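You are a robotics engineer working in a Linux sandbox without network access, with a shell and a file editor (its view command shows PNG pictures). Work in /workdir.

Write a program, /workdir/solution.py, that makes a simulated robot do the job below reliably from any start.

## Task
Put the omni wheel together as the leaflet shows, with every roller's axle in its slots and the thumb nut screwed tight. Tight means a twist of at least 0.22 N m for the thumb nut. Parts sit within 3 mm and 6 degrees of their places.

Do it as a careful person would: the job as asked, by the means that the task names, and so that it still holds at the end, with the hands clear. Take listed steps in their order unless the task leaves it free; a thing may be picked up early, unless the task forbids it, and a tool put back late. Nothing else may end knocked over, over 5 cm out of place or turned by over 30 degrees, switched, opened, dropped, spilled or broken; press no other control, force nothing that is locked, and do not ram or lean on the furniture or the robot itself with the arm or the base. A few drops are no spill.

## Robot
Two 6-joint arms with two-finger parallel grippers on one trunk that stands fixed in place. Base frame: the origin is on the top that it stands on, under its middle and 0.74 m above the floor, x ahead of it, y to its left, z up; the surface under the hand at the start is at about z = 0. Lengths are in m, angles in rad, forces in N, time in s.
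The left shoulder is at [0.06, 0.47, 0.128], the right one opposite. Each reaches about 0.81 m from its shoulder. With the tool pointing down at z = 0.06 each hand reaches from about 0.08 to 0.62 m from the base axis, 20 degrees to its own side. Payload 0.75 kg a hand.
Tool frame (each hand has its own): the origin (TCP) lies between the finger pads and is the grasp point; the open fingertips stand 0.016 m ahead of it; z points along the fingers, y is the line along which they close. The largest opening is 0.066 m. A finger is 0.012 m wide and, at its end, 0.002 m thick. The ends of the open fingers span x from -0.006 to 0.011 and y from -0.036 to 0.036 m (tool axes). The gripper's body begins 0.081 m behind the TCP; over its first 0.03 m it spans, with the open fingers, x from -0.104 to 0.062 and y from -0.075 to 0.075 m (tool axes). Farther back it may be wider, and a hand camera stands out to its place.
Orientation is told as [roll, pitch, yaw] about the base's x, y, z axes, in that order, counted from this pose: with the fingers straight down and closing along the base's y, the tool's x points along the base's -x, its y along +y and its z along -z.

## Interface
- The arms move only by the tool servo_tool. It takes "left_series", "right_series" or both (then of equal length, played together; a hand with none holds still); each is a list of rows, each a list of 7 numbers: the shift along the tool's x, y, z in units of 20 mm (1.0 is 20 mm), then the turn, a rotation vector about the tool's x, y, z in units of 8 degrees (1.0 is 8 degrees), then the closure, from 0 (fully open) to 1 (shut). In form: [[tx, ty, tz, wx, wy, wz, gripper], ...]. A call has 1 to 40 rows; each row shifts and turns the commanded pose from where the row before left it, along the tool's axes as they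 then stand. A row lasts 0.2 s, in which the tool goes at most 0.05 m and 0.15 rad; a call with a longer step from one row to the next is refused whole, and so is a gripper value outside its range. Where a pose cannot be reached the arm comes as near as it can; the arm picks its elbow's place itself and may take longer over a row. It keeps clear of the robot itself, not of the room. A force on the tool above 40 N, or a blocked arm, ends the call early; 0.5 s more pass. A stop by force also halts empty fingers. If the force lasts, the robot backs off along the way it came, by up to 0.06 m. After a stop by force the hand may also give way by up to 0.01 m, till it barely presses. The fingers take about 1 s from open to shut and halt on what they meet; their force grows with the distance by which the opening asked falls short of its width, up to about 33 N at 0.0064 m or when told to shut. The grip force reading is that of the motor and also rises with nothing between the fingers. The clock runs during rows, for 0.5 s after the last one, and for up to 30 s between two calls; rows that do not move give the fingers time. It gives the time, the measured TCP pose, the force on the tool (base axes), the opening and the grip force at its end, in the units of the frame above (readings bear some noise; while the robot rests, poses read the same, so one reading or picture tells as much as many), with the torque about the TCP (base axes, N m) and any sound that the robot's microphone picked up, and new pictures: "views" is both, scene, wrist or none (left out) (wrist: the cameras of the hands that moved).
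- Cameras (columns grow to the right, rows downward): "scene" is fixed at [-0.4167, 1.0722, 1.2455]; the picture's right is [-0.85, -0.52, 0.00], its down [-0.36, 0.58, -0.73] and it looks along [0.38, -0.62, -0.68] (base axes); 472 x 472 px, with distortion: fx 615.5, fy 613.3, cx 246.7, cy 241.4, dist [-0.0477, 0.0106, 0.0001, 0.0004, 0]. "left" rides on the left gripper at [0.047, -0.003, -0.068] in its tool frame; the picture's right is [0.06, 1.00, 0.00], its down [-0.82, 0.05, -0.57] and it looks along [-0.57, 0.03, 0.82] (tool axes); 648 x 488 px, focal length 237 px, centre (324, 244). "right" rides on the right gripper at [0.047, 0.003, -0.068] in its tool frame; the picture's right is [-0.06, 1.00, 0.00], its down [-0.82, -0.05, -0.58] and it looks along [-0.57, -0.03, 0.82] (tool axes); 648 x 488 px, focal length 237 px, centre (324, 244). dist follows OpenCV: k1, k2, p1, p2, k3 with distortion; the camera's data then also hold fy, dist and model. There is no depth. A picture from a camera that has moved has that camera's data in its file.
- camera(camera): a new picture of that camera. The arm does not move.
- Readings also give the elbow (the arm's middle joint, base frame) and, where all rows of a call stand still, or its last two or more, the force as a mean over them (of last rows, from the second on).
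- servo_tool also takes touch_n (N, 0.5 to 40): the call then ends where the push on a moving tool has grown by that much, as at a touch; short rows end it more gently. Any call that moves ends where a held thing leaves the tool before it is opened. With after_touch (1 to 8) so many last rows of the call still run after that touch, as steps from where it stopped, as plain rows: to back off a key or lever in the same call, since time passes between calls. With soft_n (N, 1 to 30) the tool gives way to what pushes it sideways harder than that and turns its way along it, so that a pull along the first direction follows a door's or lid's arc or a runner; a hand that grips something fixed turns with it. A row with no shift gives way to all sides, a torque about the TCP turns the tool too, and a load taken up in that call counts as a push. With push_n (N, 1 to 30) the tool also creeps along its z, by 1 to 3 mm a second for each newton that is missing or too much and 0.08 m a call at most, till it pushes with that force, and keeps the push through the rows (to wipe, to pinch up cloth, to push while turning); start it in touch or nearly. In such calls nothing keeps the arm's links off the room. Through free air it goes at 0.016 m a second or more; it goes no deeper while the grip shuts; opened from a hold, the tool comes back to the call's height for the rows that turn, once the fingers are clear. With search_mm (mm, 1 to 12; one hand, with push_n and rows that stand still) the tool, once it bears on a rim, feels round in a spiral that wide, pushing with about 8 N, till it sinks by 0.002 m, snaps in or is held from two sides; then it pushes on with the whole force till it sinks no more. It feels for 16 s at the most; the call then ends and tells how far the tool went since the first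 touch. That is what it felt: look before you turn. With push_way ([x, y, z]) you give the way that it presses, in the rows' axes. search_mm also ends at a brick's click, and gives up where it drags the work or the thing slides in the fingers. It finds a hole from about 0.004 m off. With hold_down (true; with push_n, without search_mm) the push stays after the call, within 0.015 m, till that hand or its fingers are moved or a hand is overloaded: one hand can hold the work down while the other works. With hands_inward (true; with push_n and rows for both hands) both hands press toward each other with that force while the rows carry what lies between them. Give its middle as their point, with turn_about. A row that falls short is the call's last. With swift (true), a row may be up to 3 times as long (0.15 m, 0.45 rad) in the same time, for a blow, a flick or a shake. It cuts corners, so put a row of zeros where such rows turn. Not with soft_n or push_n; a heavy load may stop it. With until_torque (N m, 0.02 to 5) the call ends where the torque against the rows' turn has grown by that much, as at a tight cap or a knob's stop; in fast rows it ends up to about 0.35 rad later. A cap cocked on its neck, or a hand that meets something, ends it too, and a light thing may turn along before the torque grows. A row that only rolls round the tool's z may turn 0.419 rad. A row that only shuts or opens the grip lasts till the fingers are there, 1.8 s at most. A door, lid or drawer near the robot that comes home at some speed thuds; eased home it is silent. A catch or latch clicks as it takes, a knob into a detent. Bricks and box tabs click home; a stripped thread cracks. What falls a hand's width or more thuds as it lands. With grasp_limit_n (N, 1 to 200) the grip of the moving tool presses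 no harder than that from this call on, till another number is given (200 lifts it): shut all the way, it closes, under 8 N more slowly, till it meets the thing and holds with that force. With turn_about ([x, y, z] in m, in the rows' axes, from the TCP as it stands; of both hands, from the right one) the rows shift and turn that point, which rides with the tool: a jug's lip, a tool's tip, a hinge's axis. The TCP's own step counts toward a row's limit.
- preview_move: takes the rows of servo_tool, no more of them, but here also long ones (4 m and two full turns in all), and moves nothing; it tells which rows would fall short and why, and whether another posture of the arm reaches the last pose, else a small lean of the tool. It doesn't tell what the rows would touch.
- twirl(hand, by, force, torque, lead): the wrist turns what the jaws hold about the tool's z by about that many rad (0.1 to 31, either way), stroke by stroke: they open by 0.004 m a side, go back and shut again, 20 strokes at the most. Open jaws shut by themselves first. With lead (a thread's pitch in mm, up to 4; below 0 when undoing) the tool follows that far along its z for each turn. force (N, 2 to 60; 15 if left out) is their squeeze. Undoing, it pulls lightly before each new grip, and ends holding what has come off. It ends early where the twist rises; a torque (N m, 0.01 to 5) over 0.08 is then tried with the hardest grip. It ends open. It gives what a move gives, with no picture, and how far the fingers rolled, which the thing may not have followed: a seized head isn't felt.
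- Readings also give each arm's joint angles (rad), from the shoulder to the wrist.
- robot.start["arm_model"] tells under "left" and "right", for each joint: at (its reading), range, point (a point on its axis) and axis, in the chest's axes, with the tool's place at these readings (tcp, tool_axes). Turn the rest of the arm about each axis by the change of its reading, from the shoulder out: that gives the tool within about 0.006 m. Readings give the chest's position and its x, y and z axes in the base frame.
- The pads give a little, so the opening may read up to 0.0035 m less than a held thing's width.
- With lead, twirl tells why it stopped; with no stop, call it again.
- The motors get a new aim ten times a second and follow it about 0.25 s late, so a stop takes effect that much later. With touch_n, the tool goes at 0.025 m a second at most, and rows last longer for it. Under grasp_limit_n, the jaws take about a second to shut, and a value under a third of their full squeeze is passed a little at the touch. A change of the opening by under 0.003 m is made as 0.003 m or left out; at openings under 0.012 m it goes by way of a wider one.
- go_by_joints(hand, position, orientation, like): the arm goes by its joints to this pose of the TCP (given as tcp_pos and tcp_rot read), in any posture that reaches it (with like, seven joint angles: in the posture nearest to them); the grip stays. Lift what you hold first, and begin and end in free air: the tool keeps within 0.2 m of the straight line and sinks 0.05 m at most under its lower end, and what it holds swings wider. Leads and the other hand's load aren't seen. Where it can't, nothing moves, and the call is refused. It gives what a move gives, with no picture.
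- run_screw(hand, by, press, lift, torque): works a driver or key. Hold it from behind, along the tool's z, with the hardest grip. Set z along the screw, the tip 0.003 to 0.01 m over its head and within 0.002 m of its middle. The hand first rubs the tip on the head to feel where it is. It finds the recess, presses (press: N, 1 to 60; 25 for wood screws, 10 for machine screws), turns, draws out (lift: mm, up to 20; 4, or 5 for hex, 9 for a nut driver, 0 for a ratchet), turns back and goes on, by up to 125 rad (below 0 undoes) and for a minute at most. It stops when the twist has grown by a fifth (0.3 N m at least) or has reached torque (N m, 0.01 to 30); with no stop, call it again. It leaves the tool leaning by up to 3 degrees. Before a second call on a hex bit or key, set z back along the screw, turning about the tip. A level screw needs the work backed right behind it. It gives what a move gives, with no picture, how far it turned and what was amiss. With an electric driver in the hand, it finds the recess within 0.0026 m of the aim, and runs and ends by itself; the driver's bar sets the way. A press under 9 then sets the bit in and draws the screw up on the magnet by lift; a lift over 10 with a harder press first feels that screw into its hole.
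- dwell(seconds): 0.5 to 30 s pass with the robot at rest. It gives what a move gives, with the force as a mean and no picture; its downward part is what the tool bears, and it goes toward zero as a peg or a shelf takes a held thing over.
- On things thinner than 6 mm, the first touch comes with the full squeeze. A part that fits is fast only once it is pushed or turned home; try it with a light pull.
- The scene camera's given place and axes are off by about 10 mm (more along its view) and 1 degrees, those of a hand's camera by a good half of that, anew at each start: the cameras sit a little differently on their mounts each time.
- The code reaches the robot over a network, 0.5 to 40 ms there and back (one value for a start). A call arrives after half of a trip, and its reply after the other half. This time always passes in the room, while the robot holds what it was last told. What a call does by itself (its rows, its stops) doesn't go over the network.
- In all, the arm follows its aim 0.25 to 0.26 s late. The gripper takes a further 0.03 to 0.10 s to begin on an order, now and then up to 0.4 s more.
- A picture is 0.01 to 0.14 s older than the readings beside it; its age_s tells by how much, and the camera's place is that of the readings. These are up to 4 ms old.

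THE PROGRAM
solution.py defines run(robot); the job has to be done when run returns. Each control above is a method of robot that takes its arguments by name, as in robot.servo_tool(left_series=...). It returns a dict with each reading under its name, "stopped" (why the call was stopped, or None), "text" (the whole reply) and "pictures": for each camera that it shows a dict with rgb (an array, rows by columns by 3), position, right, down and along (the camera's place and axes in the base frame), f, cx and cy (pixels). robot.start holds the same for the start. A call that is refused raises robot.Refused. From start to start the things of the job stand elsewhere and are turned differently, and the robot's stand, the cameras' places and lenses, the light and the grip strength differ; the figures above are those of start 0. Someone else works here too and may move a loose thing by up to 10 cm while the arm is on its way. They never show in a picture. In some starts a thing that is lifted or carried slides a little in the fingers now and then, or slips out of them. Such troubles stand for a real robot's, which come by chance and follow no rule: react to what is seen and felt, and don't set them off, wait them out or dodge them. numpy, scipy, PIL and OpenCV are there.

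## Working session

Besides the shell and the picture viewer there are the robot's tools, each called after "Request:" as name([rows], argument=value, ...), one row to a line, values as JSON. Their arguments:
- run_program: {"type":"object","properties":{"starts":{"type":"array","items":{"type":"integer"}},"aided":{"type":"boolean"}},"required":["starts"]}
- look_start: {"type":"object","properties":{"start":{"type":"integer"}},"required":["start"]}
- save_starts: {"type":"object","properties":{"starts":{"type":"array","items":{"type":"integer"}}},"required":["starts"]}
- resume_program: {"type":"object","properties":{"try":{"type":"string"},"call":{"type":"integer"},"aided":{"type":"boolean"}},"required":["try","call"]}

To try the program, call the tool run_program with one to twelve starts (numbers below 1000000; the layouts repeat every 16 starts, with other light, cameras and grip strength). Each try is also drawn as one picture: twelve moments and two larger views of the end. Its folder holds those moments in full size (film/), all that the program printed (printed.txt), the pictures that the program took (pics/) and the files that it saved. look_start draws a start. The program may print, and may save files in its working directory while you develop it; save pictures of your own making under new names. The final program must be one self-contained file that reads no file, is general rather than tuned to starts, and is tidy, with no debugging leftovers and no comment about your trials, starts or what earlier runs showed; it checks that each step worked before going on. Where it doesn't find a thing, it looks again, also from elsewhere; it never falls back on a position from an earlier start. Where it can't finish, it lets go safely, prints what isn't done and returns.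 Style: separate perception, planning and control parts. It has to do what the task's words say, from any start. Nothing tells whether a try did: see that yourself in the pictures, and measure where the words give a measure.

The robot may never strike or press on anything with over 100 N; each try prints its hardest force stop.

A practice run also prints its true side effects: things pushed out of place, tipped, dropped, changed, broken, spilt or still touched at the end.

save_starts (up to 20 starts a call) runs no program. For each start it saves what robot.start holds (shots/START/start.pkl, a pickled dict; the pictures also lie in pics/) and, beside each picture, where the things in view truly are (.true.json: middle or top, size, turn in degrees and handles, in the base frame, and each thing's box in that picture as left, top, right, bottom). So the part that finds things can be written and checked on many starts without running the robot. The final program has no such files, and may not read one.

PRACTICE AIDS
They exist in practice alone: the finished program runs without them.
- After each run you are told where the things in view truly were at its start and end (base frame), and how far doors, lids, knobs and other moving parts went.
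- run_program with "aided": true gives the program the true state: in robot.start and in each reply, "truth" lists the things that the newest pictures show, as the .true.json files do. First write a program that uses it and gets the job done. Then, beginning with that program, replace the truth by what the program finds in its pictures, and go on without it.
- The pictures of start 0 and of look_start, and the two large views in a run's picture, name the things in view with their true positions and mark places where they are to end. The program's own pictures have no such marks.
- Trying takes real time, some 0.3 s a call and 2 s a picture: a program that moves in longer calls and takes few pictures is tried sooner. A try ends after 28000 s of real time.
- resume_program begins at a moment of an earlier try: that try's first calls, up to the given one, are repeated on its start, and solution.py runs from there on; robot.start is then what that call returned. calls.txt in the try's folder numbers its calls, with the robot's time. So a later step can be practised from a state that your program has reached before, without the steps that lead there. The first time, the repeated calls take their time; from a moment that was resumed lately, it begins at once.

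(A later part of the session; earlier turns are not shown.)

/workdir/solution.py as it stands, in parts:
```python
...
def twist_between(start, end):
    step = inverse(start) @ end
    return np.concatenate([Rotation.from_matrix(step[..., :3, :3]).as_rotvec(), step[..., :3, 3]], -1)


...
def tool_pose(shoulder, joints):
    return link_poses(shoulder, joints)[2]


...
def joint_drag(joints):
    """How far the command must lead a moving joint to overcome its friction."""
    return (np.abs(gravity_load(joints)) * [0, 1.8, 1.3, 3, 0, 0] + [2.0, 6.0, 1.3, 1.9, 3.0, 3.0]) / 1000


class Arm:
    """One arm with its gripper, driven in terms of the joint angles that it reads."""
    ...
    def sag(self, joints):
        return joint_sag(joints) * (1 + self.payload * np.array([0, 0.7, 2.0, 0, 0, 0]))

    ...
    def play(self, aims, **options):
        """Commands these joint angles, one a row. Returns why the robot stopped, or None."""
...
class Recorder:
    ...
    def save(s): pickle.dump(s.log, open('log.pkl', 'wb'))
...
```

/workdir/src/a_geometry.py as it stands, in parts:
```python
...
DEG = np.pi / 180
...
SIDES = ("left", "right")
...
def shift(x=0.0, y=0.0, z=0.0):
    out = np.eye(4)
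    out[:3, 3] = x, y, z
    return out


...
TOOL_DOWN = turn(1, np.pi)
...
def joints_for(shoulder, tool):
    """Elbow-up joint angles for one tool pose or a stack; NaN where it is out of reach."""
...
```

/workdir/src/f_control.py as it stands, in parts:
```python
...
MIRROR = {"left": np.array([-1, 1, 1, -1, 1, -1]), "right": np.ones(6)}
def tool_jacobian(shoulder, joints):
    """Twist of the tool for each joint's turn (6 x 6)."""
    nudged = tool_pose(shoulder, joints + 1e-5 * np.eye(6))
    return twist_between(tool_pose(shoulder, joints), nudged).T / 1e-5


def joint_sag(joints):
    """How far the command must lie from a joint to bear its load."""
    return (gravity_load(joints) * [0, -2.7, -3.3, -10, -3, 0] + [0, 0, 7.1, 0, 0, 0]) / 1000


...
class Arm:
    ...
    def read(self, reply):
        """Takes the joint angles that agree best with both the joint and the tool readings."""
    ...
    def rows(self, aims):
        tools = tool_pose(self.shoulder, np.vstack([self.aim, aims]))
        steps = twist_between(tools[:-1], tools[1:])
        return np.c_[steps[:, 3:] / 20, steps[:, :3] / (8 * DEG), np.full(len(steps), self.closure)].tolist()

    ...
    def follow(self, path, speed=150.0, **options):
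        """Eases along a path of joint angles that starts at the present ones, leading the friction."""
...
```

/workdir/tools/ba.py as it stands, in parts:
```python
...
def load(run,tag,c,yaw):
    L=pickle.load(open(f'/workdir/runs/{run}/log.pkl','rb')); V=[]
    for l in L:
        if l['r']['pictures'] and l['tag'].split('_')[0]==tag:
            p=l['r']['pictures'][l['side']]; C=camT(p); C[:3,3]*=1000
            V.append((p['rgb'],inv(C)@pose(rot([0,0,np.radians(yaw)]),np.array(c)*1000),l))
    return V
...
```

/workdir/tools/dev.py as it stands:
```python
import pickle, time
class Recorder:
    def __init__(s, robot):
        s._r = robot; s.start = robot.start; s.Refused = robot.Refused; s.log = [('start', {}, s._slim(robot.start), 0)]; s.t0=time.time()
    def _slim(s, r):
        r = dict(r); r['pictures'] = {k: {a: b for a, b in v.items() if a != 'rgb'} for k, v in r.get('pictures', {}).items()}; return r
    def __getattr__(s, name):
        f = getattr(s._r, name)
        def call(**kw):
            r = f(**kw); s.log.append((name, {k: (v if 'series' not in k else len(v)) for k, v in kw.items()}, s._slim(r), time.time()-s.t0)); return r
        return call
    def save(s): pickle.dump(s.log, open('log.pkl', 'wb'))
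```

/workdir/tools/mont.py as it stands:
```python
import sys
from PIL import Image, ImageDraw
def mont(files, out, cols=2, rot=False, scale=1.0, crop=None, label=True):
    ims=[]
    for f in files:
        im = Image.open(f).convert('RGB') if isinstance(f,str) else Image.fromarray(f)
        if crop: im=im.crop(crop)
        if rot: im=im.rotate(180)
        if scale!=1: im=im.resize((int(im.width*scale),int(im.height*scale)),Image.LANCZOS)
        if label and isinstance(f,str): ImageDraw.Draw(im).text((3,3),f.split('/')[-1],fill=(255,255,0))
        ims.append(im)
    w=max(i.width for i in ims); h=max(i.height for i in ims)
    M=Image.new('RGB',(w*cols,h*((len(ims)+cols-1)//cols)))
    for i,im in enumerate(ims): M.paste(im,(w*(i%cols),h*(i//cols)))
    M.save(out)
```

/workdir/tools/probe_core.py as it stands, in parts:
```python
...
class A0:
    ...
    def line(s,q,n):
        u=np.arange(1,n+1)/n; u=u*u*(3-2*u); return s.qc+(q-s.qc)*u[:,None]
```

```bash
cd /workdir; cat > tools/replay.py <<'E'
import pickle, numpy as np, glob
from PIL import Image
def full(run, i, L):
    r = dict(L[i][2]); r['pictures'] = {k: dict(v, rgb=np.array(Image.open(f'{run}/pics/{i:03d}_{k}.png').convert('RGB'))) for k, v in r['pictures'].items()}; return r
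class Replay:
    class Refused(Exception): pass
    def __init__(s, run):
        s.run=run; s.L = pickle.load(open(run+'/log.pkl','rb')); s.i = 0; s.start = full(run,0,s.L)
    def __getattr__(s, name):
        def call(**kw):
            s.i += 1; assert s.L[s.i][0]==name, (s.i,name,s.L[s.i][0]); return full(s.run,s.i,s.L)
        return call
E
cat > /tmp/a.py <<'E'
import sys,io,contextlib; sys.path[:0]=['/workdir','/workdir/tools']
import solution as S; from solution import *; from replay import *
np.set_printoptions(precision=1,suppress=True,linewidth=200)
Recorder.save=lambda s:None
D=[]; play=Arm.play
def p2(s,aims,**o):
    q=s.joints; r=play(s,aims,**o)
    if len(aims)>=8 and np.ptp(aims,axis=0).max()==0: D.append((len(aims),(aims[0]-q-s.sag(q))*1e3,(s.joints-q)*1e3,(s.goal-q)*1e3,joint_drag(q)*1e3))
    elif len(aims)==1: D.append((1,(aims[0]-q-s.sag(q))*1e3,(s.joints-q)*1e3,0*q,0*q))
    return r
Arm.play=p2
for run in sorted(glob.glob('/workdir/runs/010_*')+glob.glob('/workdir/runs/009_*')):
    with contextlib.redirect_stdout(io.StringIO()): S.run(Replay(run))
n=np.array([d[0] for d in D]); E,M=[np.array([d[k] for d in D]) for k in (1,2)]
print('relax noise',M[n==1].std(0)/1.41*10,M[n==1].mean(0)*10)
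from PIL import ImageDraw
im=Image.new('RGB',(1200,300),'white'); dr=ImageDraw.Draw(im)
for j in range(6):
    ox=100+200*j; x=E[n>1,j]; y=M[n>1,j]; sx=90/abs(x).max(); sy=max(sx,15)
    dr.line([ox-90,150,ox+90,150],fill='grey'); dr.line([ox,20,ox,290],fill='grey'); dr.text((ox-90,5),'j%d xmax %.1f, y px/mrad %.0f'%(j,abs(x).max(),sy),fill='black')
    for a,b,k in zip(x,y,n[n>1]): dr.ellipse([ox+a*sx-1,150-b*sy-1,ox+a*sx+1,150-b*sy+1],fill='blue' if k>10 else 'red')
im.save('/workdir/view/a.png')
o=np.argsort(E[n>1,0]); x=E[n>1,0][o]; y=M[n>1,0][o]
for a in np.arange(0,3.5,.35):
    m=(abs(x)>=a)&(abs(x)<a+.35)
    if m.any(): print(round(a,2),m.sum(),np.percentile(y[m]*np.sign(x[m]),[10,30,50,70,90]))
E
python /tmp/a.py
```

```text
Traceback (most recent call last):
  File "/tmp/a.py", line 13, in <module>
    with contextlib.redirect_stdout(io.StringIO()): S.run(Replay(run))
                                                    ~~~~~^^^^^^^^^^^^^
  File "/workdir/solution.py", line 474, in run
    a.picture()
    ~~~~~~~~~^^
  File "/workdir/solution.py", line 448, in picture
    self.play(np.tile(self.joints + self.sag(self.joints), (2, 1)), views="wrist")
    ~~~~~~~~~^^^^^^^^^^^^^^^^^^^^^^^^^^^^^^^^^^^^^^^^^^^^^^^^^^^^^^^^^^^^^^^^^^^^^
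  File "/tmp/a.py", line 7, in p2
    q=s.joints; r=play(s,aims,**o)
                  ~~~~^^^^^^^^^^^^
  File "/workdir/solution.py", line 389, in play
    self.read(self.robot.servo_tool(**{self.side + "_series": self.rows(part)}, **options))
              ~~~~~~~~~~~~~~~~~~~~~^^^^^^^^^^^^^^^^^^^^^^^^^^^^^^^^^^^^^^^^^^^^^^^^^^^^^^^
  File "/workdir/solution.py", line 461, in call
    r = f(**kw); s.log.append((name, {k: (v if 'series' not in k else len(v)) for k, v in kw.items()}, s._slim(r), time.time()-s.t0)); return r
  File "/workdir/tools/replay.py", line 11, in call
    s.i += 1; assert s.L[s.i][0]==name, (s.i,name,s.L[s.i][0]); return full(s.run,s.i,s.L)
                                                                       ~~~~^^^^^^^^^^^^^^^
  File "/workdir/tools/replay.py", line 4, in full
    r = dict(L[i][2]); r['pictures'] = {k: dict(v, rgb=np.array(Image.open(f'{run}/pics/{i:03d}_{k}.png').convert('RGB'))) for k, v in r['pictures'].items()}; return r
                                                                ~~~~~~~~~~^^^^^^^^^^^^^^^^^^^^^^^^^^^^^^^
    fp = builtins.open(filename, "rb")
FileNotFoundError: [Errno 2] No such file or directory: '/workdir/runs/009_start6/pics/005_left.png'
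```

View /workdir/view/a.png

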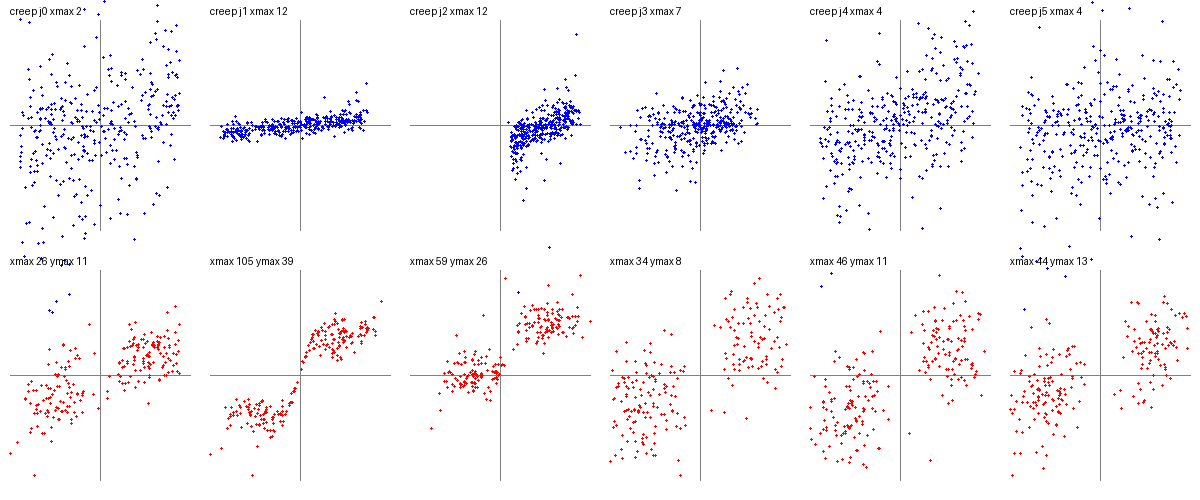

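```bash
cd /workdir; ls runs/009_start6/pics/*.png | xargs -n1 basename | tr '\n' ' '; python - <<'E'
import pickle
L=pickle.load(open('/workdir/runs/009_start6/log.pkl','rb')); print([(i,list(l[2]['pictures'])) for i,l in enumerate(L) if l[2]['pictures']])
E
cat runs/009_start6/pics/003_left.json
```

```text
000_left.png 000_right.png 000_scene.png 003_left.png 006_left.png 009_left.png 034_right.png 036_right.png 039_right.png [(0, ['scene', 'right', 'left']), (3, ['left']), (5, ['left']), (7, ['left']), (25, ['right']), (27, ['right']), (29, ['right'])]
{"position": [0.265, 0.1973, 0.3703], "right": [-0.0582, 0.9982, -0.0154], "down": [0.6033, 0.0474, 0.7961], "along": [0.7954, 0.0371, -0.605], "f": 237.1, "cx": 324.0, "cy": 244.0, "age_s": 0.049}
```

```bash
cd /workdir; python - <<'E'
s=open('tools/replay.py').read()
s=s.replace("""def full(run, i, L):
""","""def picfile(run,i,L,k):
    n=sum(k in l[2]['pictures'] for l in L[:i]); return sorted(glob.glob(f'{run}/pics/*_{k}.png'),key=lambda f:int(f.split('/')[-1].split('_')[0]))[n]
def full(run, i, L):
""").replace("f'{run}/pics/{i:03d}_{k}.png'","picfile(run,i,L,k)")
open('tools/replay.py','w').write(s)
E
python /tmp/a.py
```

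```text
relax noise [10.   1.7  2.   4.1  7.3 10. ] [-0.5 -0.6  0.1  0.6  1.5 -1.1]
0.0 15 [-0.5 -0.3 -0.1  0.1  0.7]
0.35 6 [-0.4 -0.   0.1  0.3  0.9]
0.7 10 [-1.1 -0.2  0.1  0.6  1.7]
1.05 10 [-1.4  0.3  1.1  1.9  2.2]
1.4 26 [-0.1  0.   0.2  0.8  2.5]
1.75 47 [-0.4 -0.1  0.   0.3  2.5]
2.1 23 [-0.1  0.1  0.3  1.4  2.8]
2.45 24 [-0.3  0.   0.2  0.5  2. ]
2.8 12 [0.1 0.2 0.2 1.  2.3]
3.15 11 [-0.1  0.   0.1  1.6  1.9]
```

View /workdir/view/a.png

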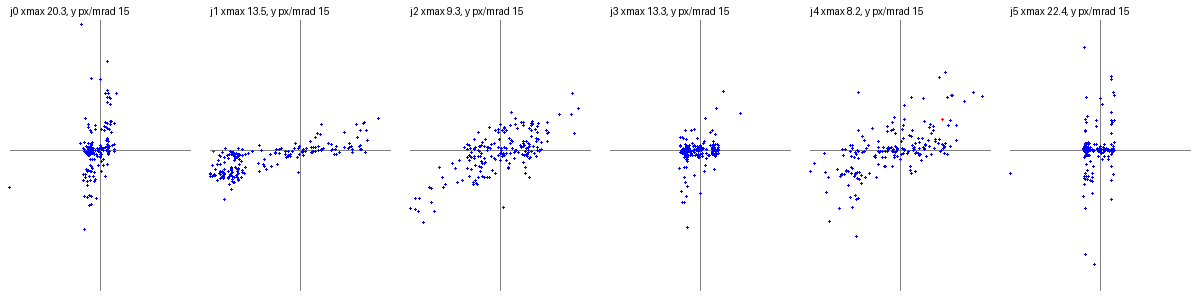

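```bash
cd /workdir; cat > /tmp/a.py <<'E'
import sys,io,contextlib; sys.path[:0]=['/workdir','/workdir/tools']
import solution as S; from solution import *; from replay import *
Recorder.save=lambda s:None
D=[]; play=Arm.play
def p2(s,aims,**o):
    r=play(s,aims,**o); D.append((len(aims),(aims[-1]-s.sag(s.joints)-s.goal)*1e3,(s.joints-s.goal)*1e3,np.ptp(aims,axis=0).max()>0)); return r
Arm.play=p2
for run in ['/workdir/runs/010_start10','/workdir/runs/010_start14']:
    with contextlib.redirect_stdout(io.StringIO()): S.run(Replay(run))
for j in (0,4,5):
    print('\n== joint',j,end='')
    k=0
    for n,c,q,mv in D:
        if mv: k+=1
        if k%7 in (4,5,6,0) and k<15+7*(j==0)*2: print(('\n' if mv else '')+f"{'R' if n==1 else ''}{c[j]:.1f}>{q[j]:.1f}",end='  ')
E
python /tmp/a.py
```

```text
== joint 0
0.8>5.8  4.1>6.3  4.2>6.5  4.1>6.2  3.6>6.0  3.5>5.9  3.4>5.8  3.4>5.7  3.3>2.6  4.3>4.4  2.9>4.3  R4.3>4.3  
-0.8>6.4  3.6>6.2  3.4>4.1  4.5>4.1  4.3>4.4  3.5>1.2  4.0>1.4  4.0>2.6  3.9>4.4  R4.4>5.7  
-0.8>2.4  4.2>3.9  R3.9>3.9  
0.8>4.0  1.4>4.0  1.5>4.1  1.6>4.0  1.6>3.7  1.5>3.7  1.5>2.2  R2.2>2.2  
-0.8>-3.7  -3.4>-4.1  -2.4>-4.0  -2.4>-4.0  -2.3>-3.9  R-3.9>-4.0  
0.8>-4.1  -1.8>-0.7  -2.6>-0.9  R-0.9>-0.9  
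0.2>1.2  -0.9>-0.8  -0.6>-0.8  R-0.8>-0.9  
-0.8>-1.3  -0.0>-3.1  -1.2>-3.3  -1.3>-3.0  R-3.0>-8.4  
0.8>2.1  -0.8>2.0  -0.9>1.7  -0.9>1.9  R1.9>1.5  
-0.4>-1.3  R-1.3>-1.4  
0.4>4.0  0.4>2.4  -0.0>2.5  0.1>2.2  0.1>-1.5  R-1.5>-1.6  
0.8>6.9  4.3>8.6  5.2>10.7  6.6>19.1  -1.2>16.6  -1.2>4.8  1.7>4.6  1.5>3.3  0.3>3.1  0.3>1.8  -0.5>1.7  R1.7>1.8  
-0.8>-0.9  -0.6>-2.3  R-2.3>-2.3  
0.6>2.8  -0.9>2.9  -0.7>2.9  -0.7>-0.2  -2.2>-0.3  -2.2>0.9  R0.9>1.6  
-0.4>-1.8  -1.5>-1.7  -1.8>-1.6  -1.4>-1.7  R-1.7>-1.8  
-0.8>9.4  5.7>7.4  4.6>6.0  3.9>5.9  3.9>7.2  4.6>5.8  R5.8>5.8  
== joint 4
-1.2>4.8  -0.3>4.4  -0.6>4.4  -0.9>2.8  -1.5>2.9  -1.5>-0.2  -0.1>0.4  -0.7>0.4  -0.9>0.3  -0.2>2.5  -1.8>2.7  R2.7>2.8  
-1.2>4.1  -1.3>2.3  -1.7>2.2  -1.9>2.0  -1.8>5.8  -0.7>4.0  -1.5>0.1  -0.2>0.2  -0.2>0.4  R0.4>2.5  
1.2>3.2  -1.3>3.1  R3.1>2.8  
1.2>0.4  4.2>2.4  1.9>2.3  1.3>2.5  0.9>2.4  -0.1>3.8  -0.6>2.7  R2.7>2.6  
-1.2>-0.8  3.2>-1.1  2.8>-0.7  2.5>0.0  1.0>0.9  R0.9>-0.1  
-1.2>0.7  1.7>4.2  -1.0>4.2  R4.2>4.2  
1.2>-0.5  2.1>0.1  0.8>-0.2  R-0.2>-0.4  
1.2>-1.1  3.6>2.5  0.6>2.4  -1.2>0.4  R0.4>0.6  
== joint 5
1.2>9.2  5.8>9.0  5.8>8.8  5.5>8.7  5.3>8.9  5.5>8.9  5.4>8.9  5.4>9.1  5.5>7.5  4.0>8.7  5.1>8.7  R8.7>8.7  
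-1.2>10.8  6.9>10.7  6.8>10.7  6.7>10.7  6.7>10.8  6.8>7.7  4.1>7.8  4.2>5.9  2.8>5.8  R5.8>8.2  
-1.2>5.8  2.7>5.9  R5.9>5.9  
1.2>4.8  1.8>4.8  1.8>4.8  1.9>4.8  1.8>5.0  2.0>5.0  1.9>4.6  R4.6>4.6  
-1.2>-7.1  -3.9>-7.2  -3.9>-7.2  -3.9>-7.2  -3.9>-7.1  R-7.1>-7.2  
1.2>-7.3  -3.8>-3.4  -0.5>-3.5  R-3.5>-3.5  
1.2>-1.4  1.5>-3.4  -0.3>-3.3  R-3.3>-3.4  
-1.2>-4.2  -0.9>-5.8  -2.5>-5.6  -2.4>-5.8  R-5.8>-10.9  
```

```bash
cd /workdir; cat > /tmp/a.py <<'E'
import sys,io,contextlib; sys.path[:0]=['/workdir','/workdir/tools']
import solution as S; from solution import *; from replay import *
np.set_printoptions(precision=1,suppress=True,linewidth=200,floatmode='fixed')
Recorder.save=lambda s:None
D=[]; play=Arm.play
def p2(s,aims,**o):
    r=play(s,aims,**o); G=tool_pose(s.shoulder,s.goal); k=np.r_[[1e3]*3,[1]*3]
    D.append((len(aims),(aims[-1]-s.sag(s.joints)-s.goal)*1e3,(s.joints-s.goal)*1e3,twist_between(G,tool_pose(s.shoulder,aims[-1]-s.sag(s.joints)))*k,twist_between(G,tool_pose(s.shoulder,s.joints))*k,np.ptp(aims,axis=0).max()>0)); return r
Arm.play=p2
for run in ['/workdir/runs/010_start10','/workdir/runs/010_start14']:
    with contextlib.redirect_stdout(io.StringIO()): S.run(Replay(run))
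f=lambda a:' '.join('%5.1f'%x for x in a)
for i,(n,c,q,ct,qt,mv) in enumerate(D):
    if abs(q[0]+8.4)<.06: i0=i
    if abs(q[0]-19.1)<.06: i1=i
for i in [*range(i0-4,i0+1),*range(i1-3,i1+8)]:
    n,c,q,ct,qt,mv=D[i]; print('%2d'%n,f(c),'|',f(q),'|',f(ct),'|',f(qt))
E
python /tmp/a.py
```

```text
12  -0.8  -3.4   2.6   0.2   1.2  -1.2 |  -1.3   6.5  -0.8  -0.4  -1.1  -4.2 |  -0.1   0.4  -0.4   0.9  -0.5   0.1 |   2.1   4.1  -2.8  -1.0   0.1   1.0
22  -0.0  -5.9  -0.4   1.6   3.6  -0.9 |  -3.1   5.5   0.7   0.2   2.5  -5.8 |  -2.5  -1.8  -0.9   1.2  -0.2  -1.2 |   3.1   8.1  -2.7  -0.1  -0.5   1.2
22  -1.2  -5.8  -2.7   2.2   0.6  -2.5 |  -3.3   2.2   1.1   0.2   2.4  -5.6 |  -5.1  -6.4  -1.4   0.2   0.2  -1.9 |   1.9   5.4  -2.3   0.2  -0.7   0.7
22  -1.3  -6.6  -2.1   2.3  -1.2  -2.4 |  -3.0   0.4   1.3   0.5   0.4  -5.8 |  -5.8  -8.3  -1.1   0.0   0.2  -1.8 |   0.3   2.2  -2.8   0.1  -0.5   0.5
 1  -3.0   0.4   1.3   0.5   0.4  -5.8 |  -8.4   0.2   1.2   1.6   0.6 -10.9 |   0.3   2.2  -2.8   0.1  -0.5   0.5 |  -0.7   2.5  -2.6  -0.2  -1.3   0.4
12   0.8  -3.5   2.6  -0.4   1.2   1.2 |   6.9   5.4  -2.8  -1.4   2.1  11.2 |   0.3   0.4   0.4   0.9   0.5   0.1 |  -0.4   4.9   4.4  -1.0   0.7   0.2
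22   4.3  -6.1   2.1  -3.8   1.7   7.3 |   8.6   3.7  -1.0  -1.7   3.2  11.2 |   4.3  -0.7   3.1   1.2   0.5  -0.5 |  -0.6   6.1   2.6  -0.4   1.2   0.4
22   5.2  -6.5   0.2  -4.2  -0.6   7.5 |  10.7   1.5   1.5  -1.7  -0.1  13.2 |   6.4  -4.8   2.4   0.4   0.3  -1.1 |   0.5   3.4   2.5  -0.5   1.6   0.7
22   6.6  -7.6  -0.9  -4.4   2.6   9.3 |  19.1   1.6  -0.7  -4.5   1.4  20.0 |   6.3  -3.9   2.9   0.8   0.7  -1.7 |   3.3   3.8   1.0  -1.0   2.4   0.1
22  -1.2  -7.1   0.9   1.5  -2.4  -2.4 |  16.6   0.1  -0.8  -2.0   1.4  18.4 |   1.9  -8.5  -1.2   0.3   0.2  -1.0 |   1.6   1.5   1.9  -0.9   2.5  -0.2
22  -1.2  -1.2   0.9   1.5  -2.4  -2.4 |   4.8  -0.2  -0.8   1.9  -0.5   8.0 |  -0.4  -3.1  -1.2  -0.2   0.0   0.0 |  -1.2  -2.0   3.1  -0.7   1.1  -0.3
22   1.7  -6.2   2.1  -1.0   1.8   4.2 |   4.6   0.1  -0.9   2.2   1.5   8.2 |   1.8  -1.8   2.5   1.2   0.6  -0.5 |  -2.2  -0.2   3.6  -0.4   1.2  -0.3
22   1.5  -5.7   1.7  -0.8  -0.5   4.3 |   3.3   0.1  -2.1   3.0   1.6   6.4 |   2.4  -3.9   2.8   0.7   0.4  -0.5 |  -2.6  -1.6   3.0  -0.5   1.1  -0.6
22   0.3  -4.4   3.0   0.1  -0.7   2.7 |   3.1  -0.2  -1.0   2.9   1.1   6.3 |   0.7  -2.0   2.4   0.7   0.4   0.1 |  -2.7  -1.1   3.1  -0.4   1.1  -0.3
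22   0.3  -3.0   1.8  -0.0  -0.4   2.7 |   1.8  -0.1  -0.9   3.1   1.0   6.0 |   0.6  -1.5   2.3   0.5   0.3  -0.0 |  -2.9  -1.1   4.1  -0.3   0.9  -0.3
22  -0.5  -3.2   1.5   0.3  -0.3   2.2 |   1.7  -0.3  -0.4   3.1  -0.1   6.0 |   0.4  -2.0   2.6   0.5   0.2  -0.1 |  -2.6  -1.9   4.1  -0.4   0.8  -0.2
```

```bash
cd /workdir; cat > tools/probe_stair.py <<'E'
def run(robot):
    robot=Recorder(robot); D=[]
    try:
        A=[Arm(robot,s) for s in SIDES]
        for a,sg in zip(A,(1,-1)):
            T=shift(250,sg*250,150)@TOOL_DOWN if sg<0 else shift(300,30,170)@TOOL_DOWN
            a.follow(np.linspace(a.joints,joints_for(a.shoulder,T),12)); a.q0=a.joints; a.base=a.joints+a.sag(a.joints)
        def step(tag,d,n=2):
            kw={}
            for a in A:
                aims=np.tile(a.base+d,(n,1)); kw[a.side+'_series']=a.rows(aims); a.aim=aims[-1]
            r=robot.servo_tool(**kw)
            for a in A: a.read(r)
            D.append((tag,d*1e3,[(a.joints-a.q0)*1e3 for a in A]))
        for k in range(8): step('zero',np.zeros(6))
        for j,s in ((0,.5e-3),(5,1e-3)):
            for k in [*range(1,14),*range(14,-14,-1),*range(-14,8)]: step('j%d'%j,np.eye(6)[j]*s*k)
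    finally: pickle.dump(D,open('D.pkl','wb'))
E
cat src/a_geometry.py src/b_parts.py src/f_control.py tools/dev.py tools/probe_stair.py > solution.py
```

```text
(no output)
```

Request:
run_program(starts=[14], aided=true)

```text
start 14: the program ran to its end; ended at 134 s after 138 calls; force stops 0; side effects: none; picture: runs/011_start14/film.png
truly, at the start (base frame, m): wheel hub middle [0.363, 0.005, 0.042], turned -58.0 degrees; blue hub plate middle [0.359, 0.327, 0.021], turned 0.0 degrees; black hub plate middle [0.222, -0.319, 0.012], turned 123.0 degrees; roller middle [0.164, 0.14, 0.021], turned 3.0 degrees; roller middle [0.222, 0.144, 0.021], turned 3.0 degrees; roller middle [0.28, 0.147, 0.021], turned 3.0 degrees; roller middle [0.339, 0.151, 0.021], turned -177.0 degrees; roller middle [0.397, 0.154, 0.021], turned -177.0 degrees; roller middle [0.202, -0.137, 0.021], turned -4.0 degrees; roller middle [0.26, -0.141, 0.021], turned -4.0 degrees; roller middle [0.318, -0.145, 0.021], turned -4.0 degrees; roller middle [0.377, -0.149, 0.021], turned 176.0 degrees; roller middle [0.435, -0.152, 0.021], turned 176.0 degrees; thumb nut middle [0.053, -0.088, 0.007], turned -124.0 degrees; roller holder middle [0.28, 0.147, 0.011], turned -87.0 degrees; roller holder middle [0.318, -0.145, 0.011], turned -94.0 degrees
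truly, at the end (base frame, m): wheel hub middle [0.363, 0.005, 0.042], turned -58.0 degrees; blue hub plate middle [0.359, 0.327, 0.021], turned 0.0 degrees; black hub plate middle [0.222, -0.319, 0.012], turned 123.0 degrees; roller middle [0.164, 0.14, 0.021], turned 3.0 degrees; roller middle [0.222, 0.144, 0.021], turned 3.0 degrees; roller middle [0.28, 0.147, 0.021], turned 3.0 degrees; roller middle [0.339, 0.151, 0.021], turned -177.0 degrees; roller middle [0.397, 0.154, 0.021], turned -177.0 degrees; roller middle [0.202, -0.137, 0.021], turned -4.0 degrees; roller middle [0.26, -0.141, 0.021], turned -4.0 degrees; roller middle [0.318, -0.145, 0.021], turned -4.0 degrees; roller middle [0.377, -0.149, 0.021], turned 176.0 degrees; roller middle [0.435, -0.152, 0.021], turned 176.0 degrees; thumb nut middle [0.053, -0.088, 0.007], turned -124.0 degrees; roller holder middle [0.318, -0.145, 0.011], turned -94.0 degrees; roller holder middle [0.28, 0.147, 0.011], turned -87.0 degrees
```

```bash
cd /workdir; cat > /tmp/b.py <<'E'
import pickle,numpy as np,glob
from PIL import Image,ImageDraw
D=pickle.load(open(sorted(glob.glob('/workdir/runs/*/D.pkl'))[-1],'rb'))
C=np.array([d[1] for d in D]); Q=np.array([d[2] for d in D])
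im=Image.new('RGB',(1100,640),'white'); dr=ImageDraw.Draw(im); x=np.arange(len(D))*8+10
for j in range(6):
    oy=[70,170,240,310,380,520][j]; k=7
    dr.text((0,oy-30),f'j{j}',fill='black')
    for y,c in ((C[:,j],'grey'),(Q[:,0,j],'blue'),(Q[:,1,j],'red')): dr.line(list(zip(x,oy-y*k)),fill=c)
im.save('/workdir/view/a.png')
E
python /tmp/b.py
```

```text
(no output)
```

View /workdir/view/a.png

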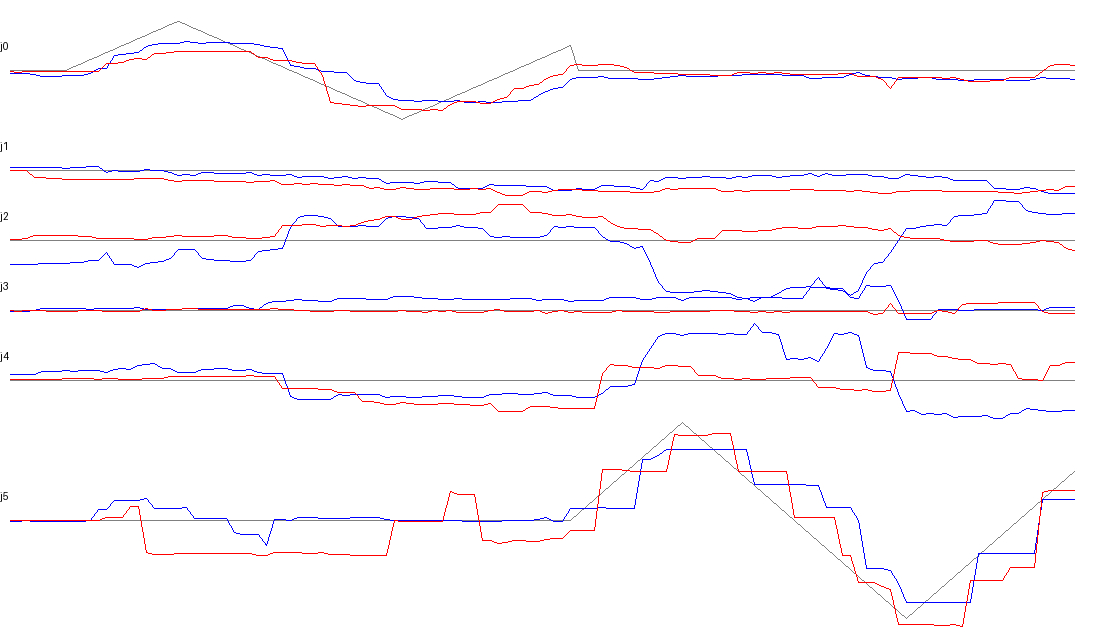

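```bash
cd /workdir; cat > tools/probe_stair.py <<'E'
def run(robot):
    robot=Recorder(robot); D=[]
    try:
        A=[Arm(robot,s) for s in SIDES]
        for a,sg in zip(A,(1,-1)):
            T=shift(250,sg*250,150)@TOOL_DOWN if sg<0 else shift(300,30,170)@TOOL_DOWN
            a.follow(np.linspace(a.joints,joints_for(a.shoulder,T),12)); a.q0=a.joints; a.base=a.joints+a.sag(a.joints)
        def step(tag,d,n=2):
            for a in A:
                q=a.base+d; T=tool_pose(a.shoulder,q)
                kw=dict(like=np.insert(q*MIRROR[a.side],2,0).tolist()) if a.side=='left' else {}
                r=robot.go_by_joints(hand=a.side,position=(T[:3,3]/1000).tolist(),orientation=Rotation.from_matrix((T@TOOL_DOWN)[:3,:3]).as_euler('xyz').tolist(),**kw)
            for a in A: a.read(r)
            D.append((tag,d*1e3,[(a.joints-a.q0)*1e3 for a in A]))
        for k in range(8): step('zero',np.zeros(6))
        for j,s in ((0,.5e-3),(5,1e-3)):
            for k in [*range(1,14),*range(14,-14,-1),*range(-14,0)]: step('j%d'%j,np.eye(6)[j]*s*k)
        print(robot.log[-1][2]['text'][-400:])
    finally: pickle.dump(D,open('D.pkl','wb'))
E
cat src/a_geometry.py src/b_parts.py src/f_control.py tools/dev.py tools/probe_stair.py > solution.py
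```

```text
(no output)
```

Request:
run_program(starts=[14], aided=true)

```text
start 14: the program ran to its end; ended at 182 s after 240 calls; force stops 0; side effects: none; picture: runs/012_start14/film.png
truly, at the start (base frame, m): wheel hub middle [0.363, 0.005, 0.042], turned -58.0 degrees; blue hub plate middle [0.359, 0.327, 0.021], turned 0.0 degrees; black hub plate middle [0.222, -0.319, 0.012], turned 123.0 degrees; roller middle [0.164, 0.14, 0.021], turned 3.0 degrees; roller middle [0.222, 0.144, 0.021], turned 3.0 degrees; roller middle [0.28, 0.147, 0.021], turned 3.0 degrees; roller middle [0.339, 0.151, 0.021], turned -177.0 degrees; roller middle [0.397, 0.154, 0.021], turned -177.0 degrees; roller middle [0.202, -0.137, 0.021], turned -4.0 degrees; roller middle [0.26, -0.141, 0.021], turned -4.0 degrees; roller middle [0.318, -0.145, 0.021], turned -4.0 degrees; roller middle [0.377, -0.149, 0.021], turned 176.0 degrees; roller middle [0.435, -0.152, 0.021], turned 176.0 degrees; thumb nut middle [0.053, -0.088, 0.007], turned -124.0 degrees; roller holder middle [0.28, 0.147, 0.011], turned -87.0 degrees; roller holder middle [0.318, -0.145, 0.011], turned -94.0 degrees
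truly, at the end (base frame, m): wheel hub middle [0.363, 0.005, 0.042], turned -58.0 degrees; blue hub plate middle [0.359, 0.327, 0.021], turned 0.0 degrees; black hub plate middle [0.222, -0.319, 0.012], turned 123.0 degrees; roller middle [0.164, 0.14, 0.021], turned 3.0 degrees; roller middle [0.222, 0.144, 0.021], turned 3.0 degrees; roller middle [0.28, 0.147, 0.021], turned 3.0 degrees; roller middle [0.339, 0.151, 0.021], turned -177.0 degrees; roller middle [0.397, 0.154, 0.021], turned -177.0 degrees; roller middle [0.202, -0.137, 0.021], turned -4.0 degrees; roller middle [0.26, -0.141, 0.021], turned -4.0 degrees; roller middle [0.318, -0.145, 0.021], turned -4.0 degrees; roller middle [0.377, -0.149, 0.021], turned 176.0 degrees; roller middle [0.435, -0.152, 0.021], turned 176.0 degrees; thumb nut middle [0.053, -0.088, 0.007], turned -124.0 degrees; roller holder middle [0.318, -0.145, 0.011], turned -94.0 degrees; roller holder middle [0.28, 0.147, 0.011], turned -87.0 degrees
t_tcp_pos: [0.2508, -0.2493, 0.1514]
right_tcp_rot: [0.002, -0.002, 0.009]
right_ft_force: [0.0, 0.2, 1.1]
right_ft_torque: [-0.14, 0.11, 0.01]
right_gripper_width: 0.066
right_finger_force: 0.0
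right_joint angles: [0.857, -0.185, 0.0, 2.037, 0.0, 1.29, 0.848]
right_elbow: [0.062, -0.468, 0.4338]
chest position: [-0.0001, 0.0, 0.1279]
chest axes: [[1.0, 0.0, 0.0], [0.0, 1.0, 0.0], [0.0, 0.0, 1.0]]
```

```bash
cd /workdir; python /tmp/b.py
```

```text
(no output)
```

View /workdir/view/a.png

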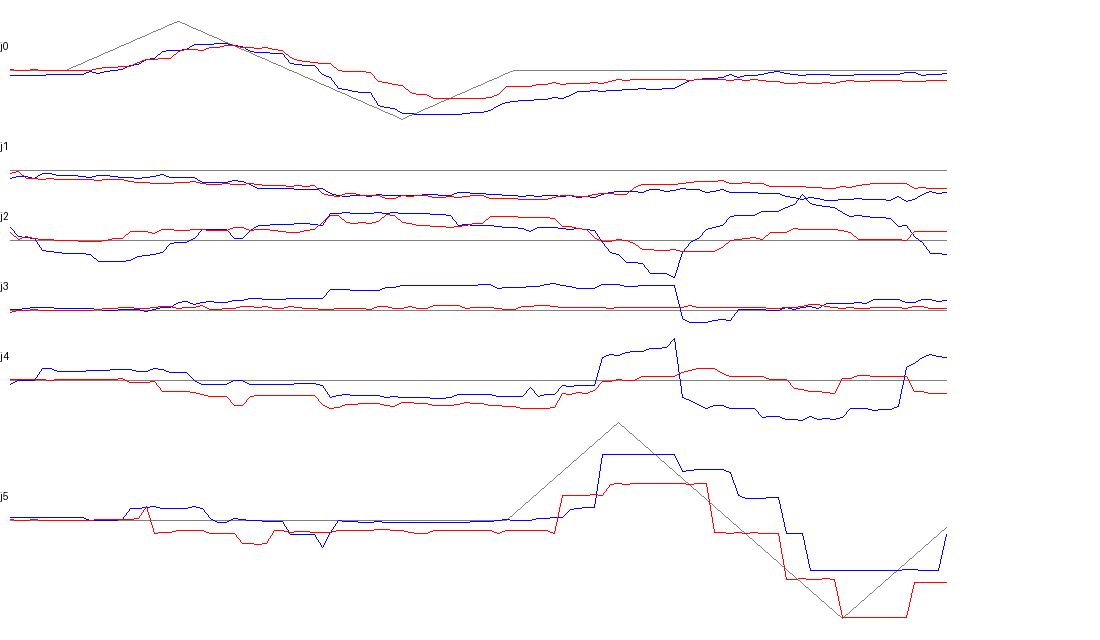

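```bash
cd /workdir; cat > /tmp/c.py <<'E'
import sys,pickle,glob
exec(open('/workdir/src/a_geometry.py').read()); exec(open('/workdir/src/f_control.py').read())
np.set_printoptions(precision=2,suppress=True,linewidth=200)
D=[d+(f,) for f in sorted(glob.glob('/workdir/runs/007_*/D.pkl')) for d in pickle.load(open(f,'rb'))]
tag=np.array([d[0] for d in D]); q0,qc,q1=[np.array([d[k] for d in D]) for k in (2,3,4)]
sh=np.array([[60,470 if d[1]=='left' else -470,128] for d in D],float)
m=tag!='creep'; q0,qc,q1,sh=q0[m],qc[m],q1[m],sh[m]
res=(q1-(qc-joint_sag(q1)-joint_drag(q1)*np.sign(q1-q0)))*1e3
print('res sd',res.std(0)); print(np.corrcoef(res.T))
T=np.array([tool_pose(s,q) for s,q in zip(sh,qc)])
tw=np.array([tool_jacobian(s,q)@r for s,q,r in zip(sh,qc,res)]); print('twist sd',tw.std(0)/[1,1,1,1e3,1e3,1e3]); 
def test(name,f):
    dq=np.array([joints_for(s,f(t.copy()))-q for s,t,q in zip(sh,T,qc)])*1e3
    print(name,np.array([np.corrcoef(dq[:,j],res[:,j])[0,1] if dq[:,j].std()>1e-6 else 0 for j in range(6)]))
def rp(k):
    def f(t): t[:3,3]=np.round(t[:3,3]/k)*k; return t
    return f
def rr(k,kind,base):
    def f(t):
        r=Rotation.from_matrix((t@base)[:3,:3])
        r=Rotation.from_euler('xyz',np.round(r.as_euler('xyz')/k)*k) if kind=='e' else Rotation.from_quat(np.round(r.as_quat()/k)*k) if kind=='q' else Rotation.from_rotvec(np.round(r.as_rotvec()/k)*k)
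        t[:3,:3]=r.as_matrix()@base[:3,:3].T; return t
    return f
for k in (1,2): test(f'pos{k}',rp(k))
for k in (.01,.005,.5*DEG,DEG):
    for kind in 'eqv': test(f'{kind}{k:.4f}',rr(k,kind,TOOL_DOWN))
E
python /tmp/c.py
```

```text
res sd [2.52 6.78 4.34 2.46 3.14 3.72]
[[ 1.    0.04  0.   -0.42 -0.12  0.72]
 [ 0.04  1.   -0.34  0.    0.19  0.03]
 [ 0.   -0.34  1.    0.02 -0.51 -0.01]
 [-0.42  0.    0.02  1.   -0.08 -0.39]
 [-0.12  0.19 -0.51 -0.08  1.   -0.06]
 [ 0.72  0.03 -0.01 -0.39 -0.06  1.  ]]
twist sd [5.22 5.43 2.67 0.87 1.07 2.35]
pos1 [-0.08  0.   -0.03  0.   -0.03 -0.01]
pos2 [ 0.07 -0.01 -0.02  0.04 -0.09  0.01]
e0.0100 [ 0.1  -0.02  0.03 -0.    0.03  0.01]
q0.0100 [-0.04  0.07  0.21 -0.02  0.13 -0.01]
v0.0100 [ 0.   -0.06 -0.05 -0.09 -0.05 -0.07]
e0.0050 [ 0.02 -0.02  0.02  0.07 -0.03  0.06]
q0.0050 [ 0.04  0.04 -0.1  -0.07 -0.05 -0.02]
v0.0050 [-0.    0.   -0.1   0.07 -0.08  0.05]
e0.0087 [-0.04  0.09  0.02 -0.09  0.01  0.04]
q0.0087 [-0.02 -0.06 -0.05  0.   -0.11 -0.1 ]
v0.0087 [ 0.06  0.06 -0.    0.03 -0.01  0.06]
e0.0175 [-0.08  0.09  0.1   0.06 -0.01 -0.01]
q0.0175 [-0.04  0.07 -0.01 -0.03 -0.01  0.01]
v0.0175 [ 0.05  0.05  0.01  0.04 -0.01  0.06]
```

```bash
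cd /workdir; python - <<'E'
import sys,glob; sys.path.insert(0,'tools')
from mont import mont
F=[]
for r in ('009_start6','010_start10','010_start14'):
    f=sorted(glob.glob(f'runs/{r}/pics/*_left.png'))[1:]+sorted(glob.glob(f'runs/{r}/pics/*_right.png'))[1:]
    F+=f if r!='010_start14' else [f[1],f[4],f[5]]
mont(F,'view/a.png',3,rot=False,scale=.62,label=False,crop=(0,0,648,400))
E
```

```text
(no output)
```

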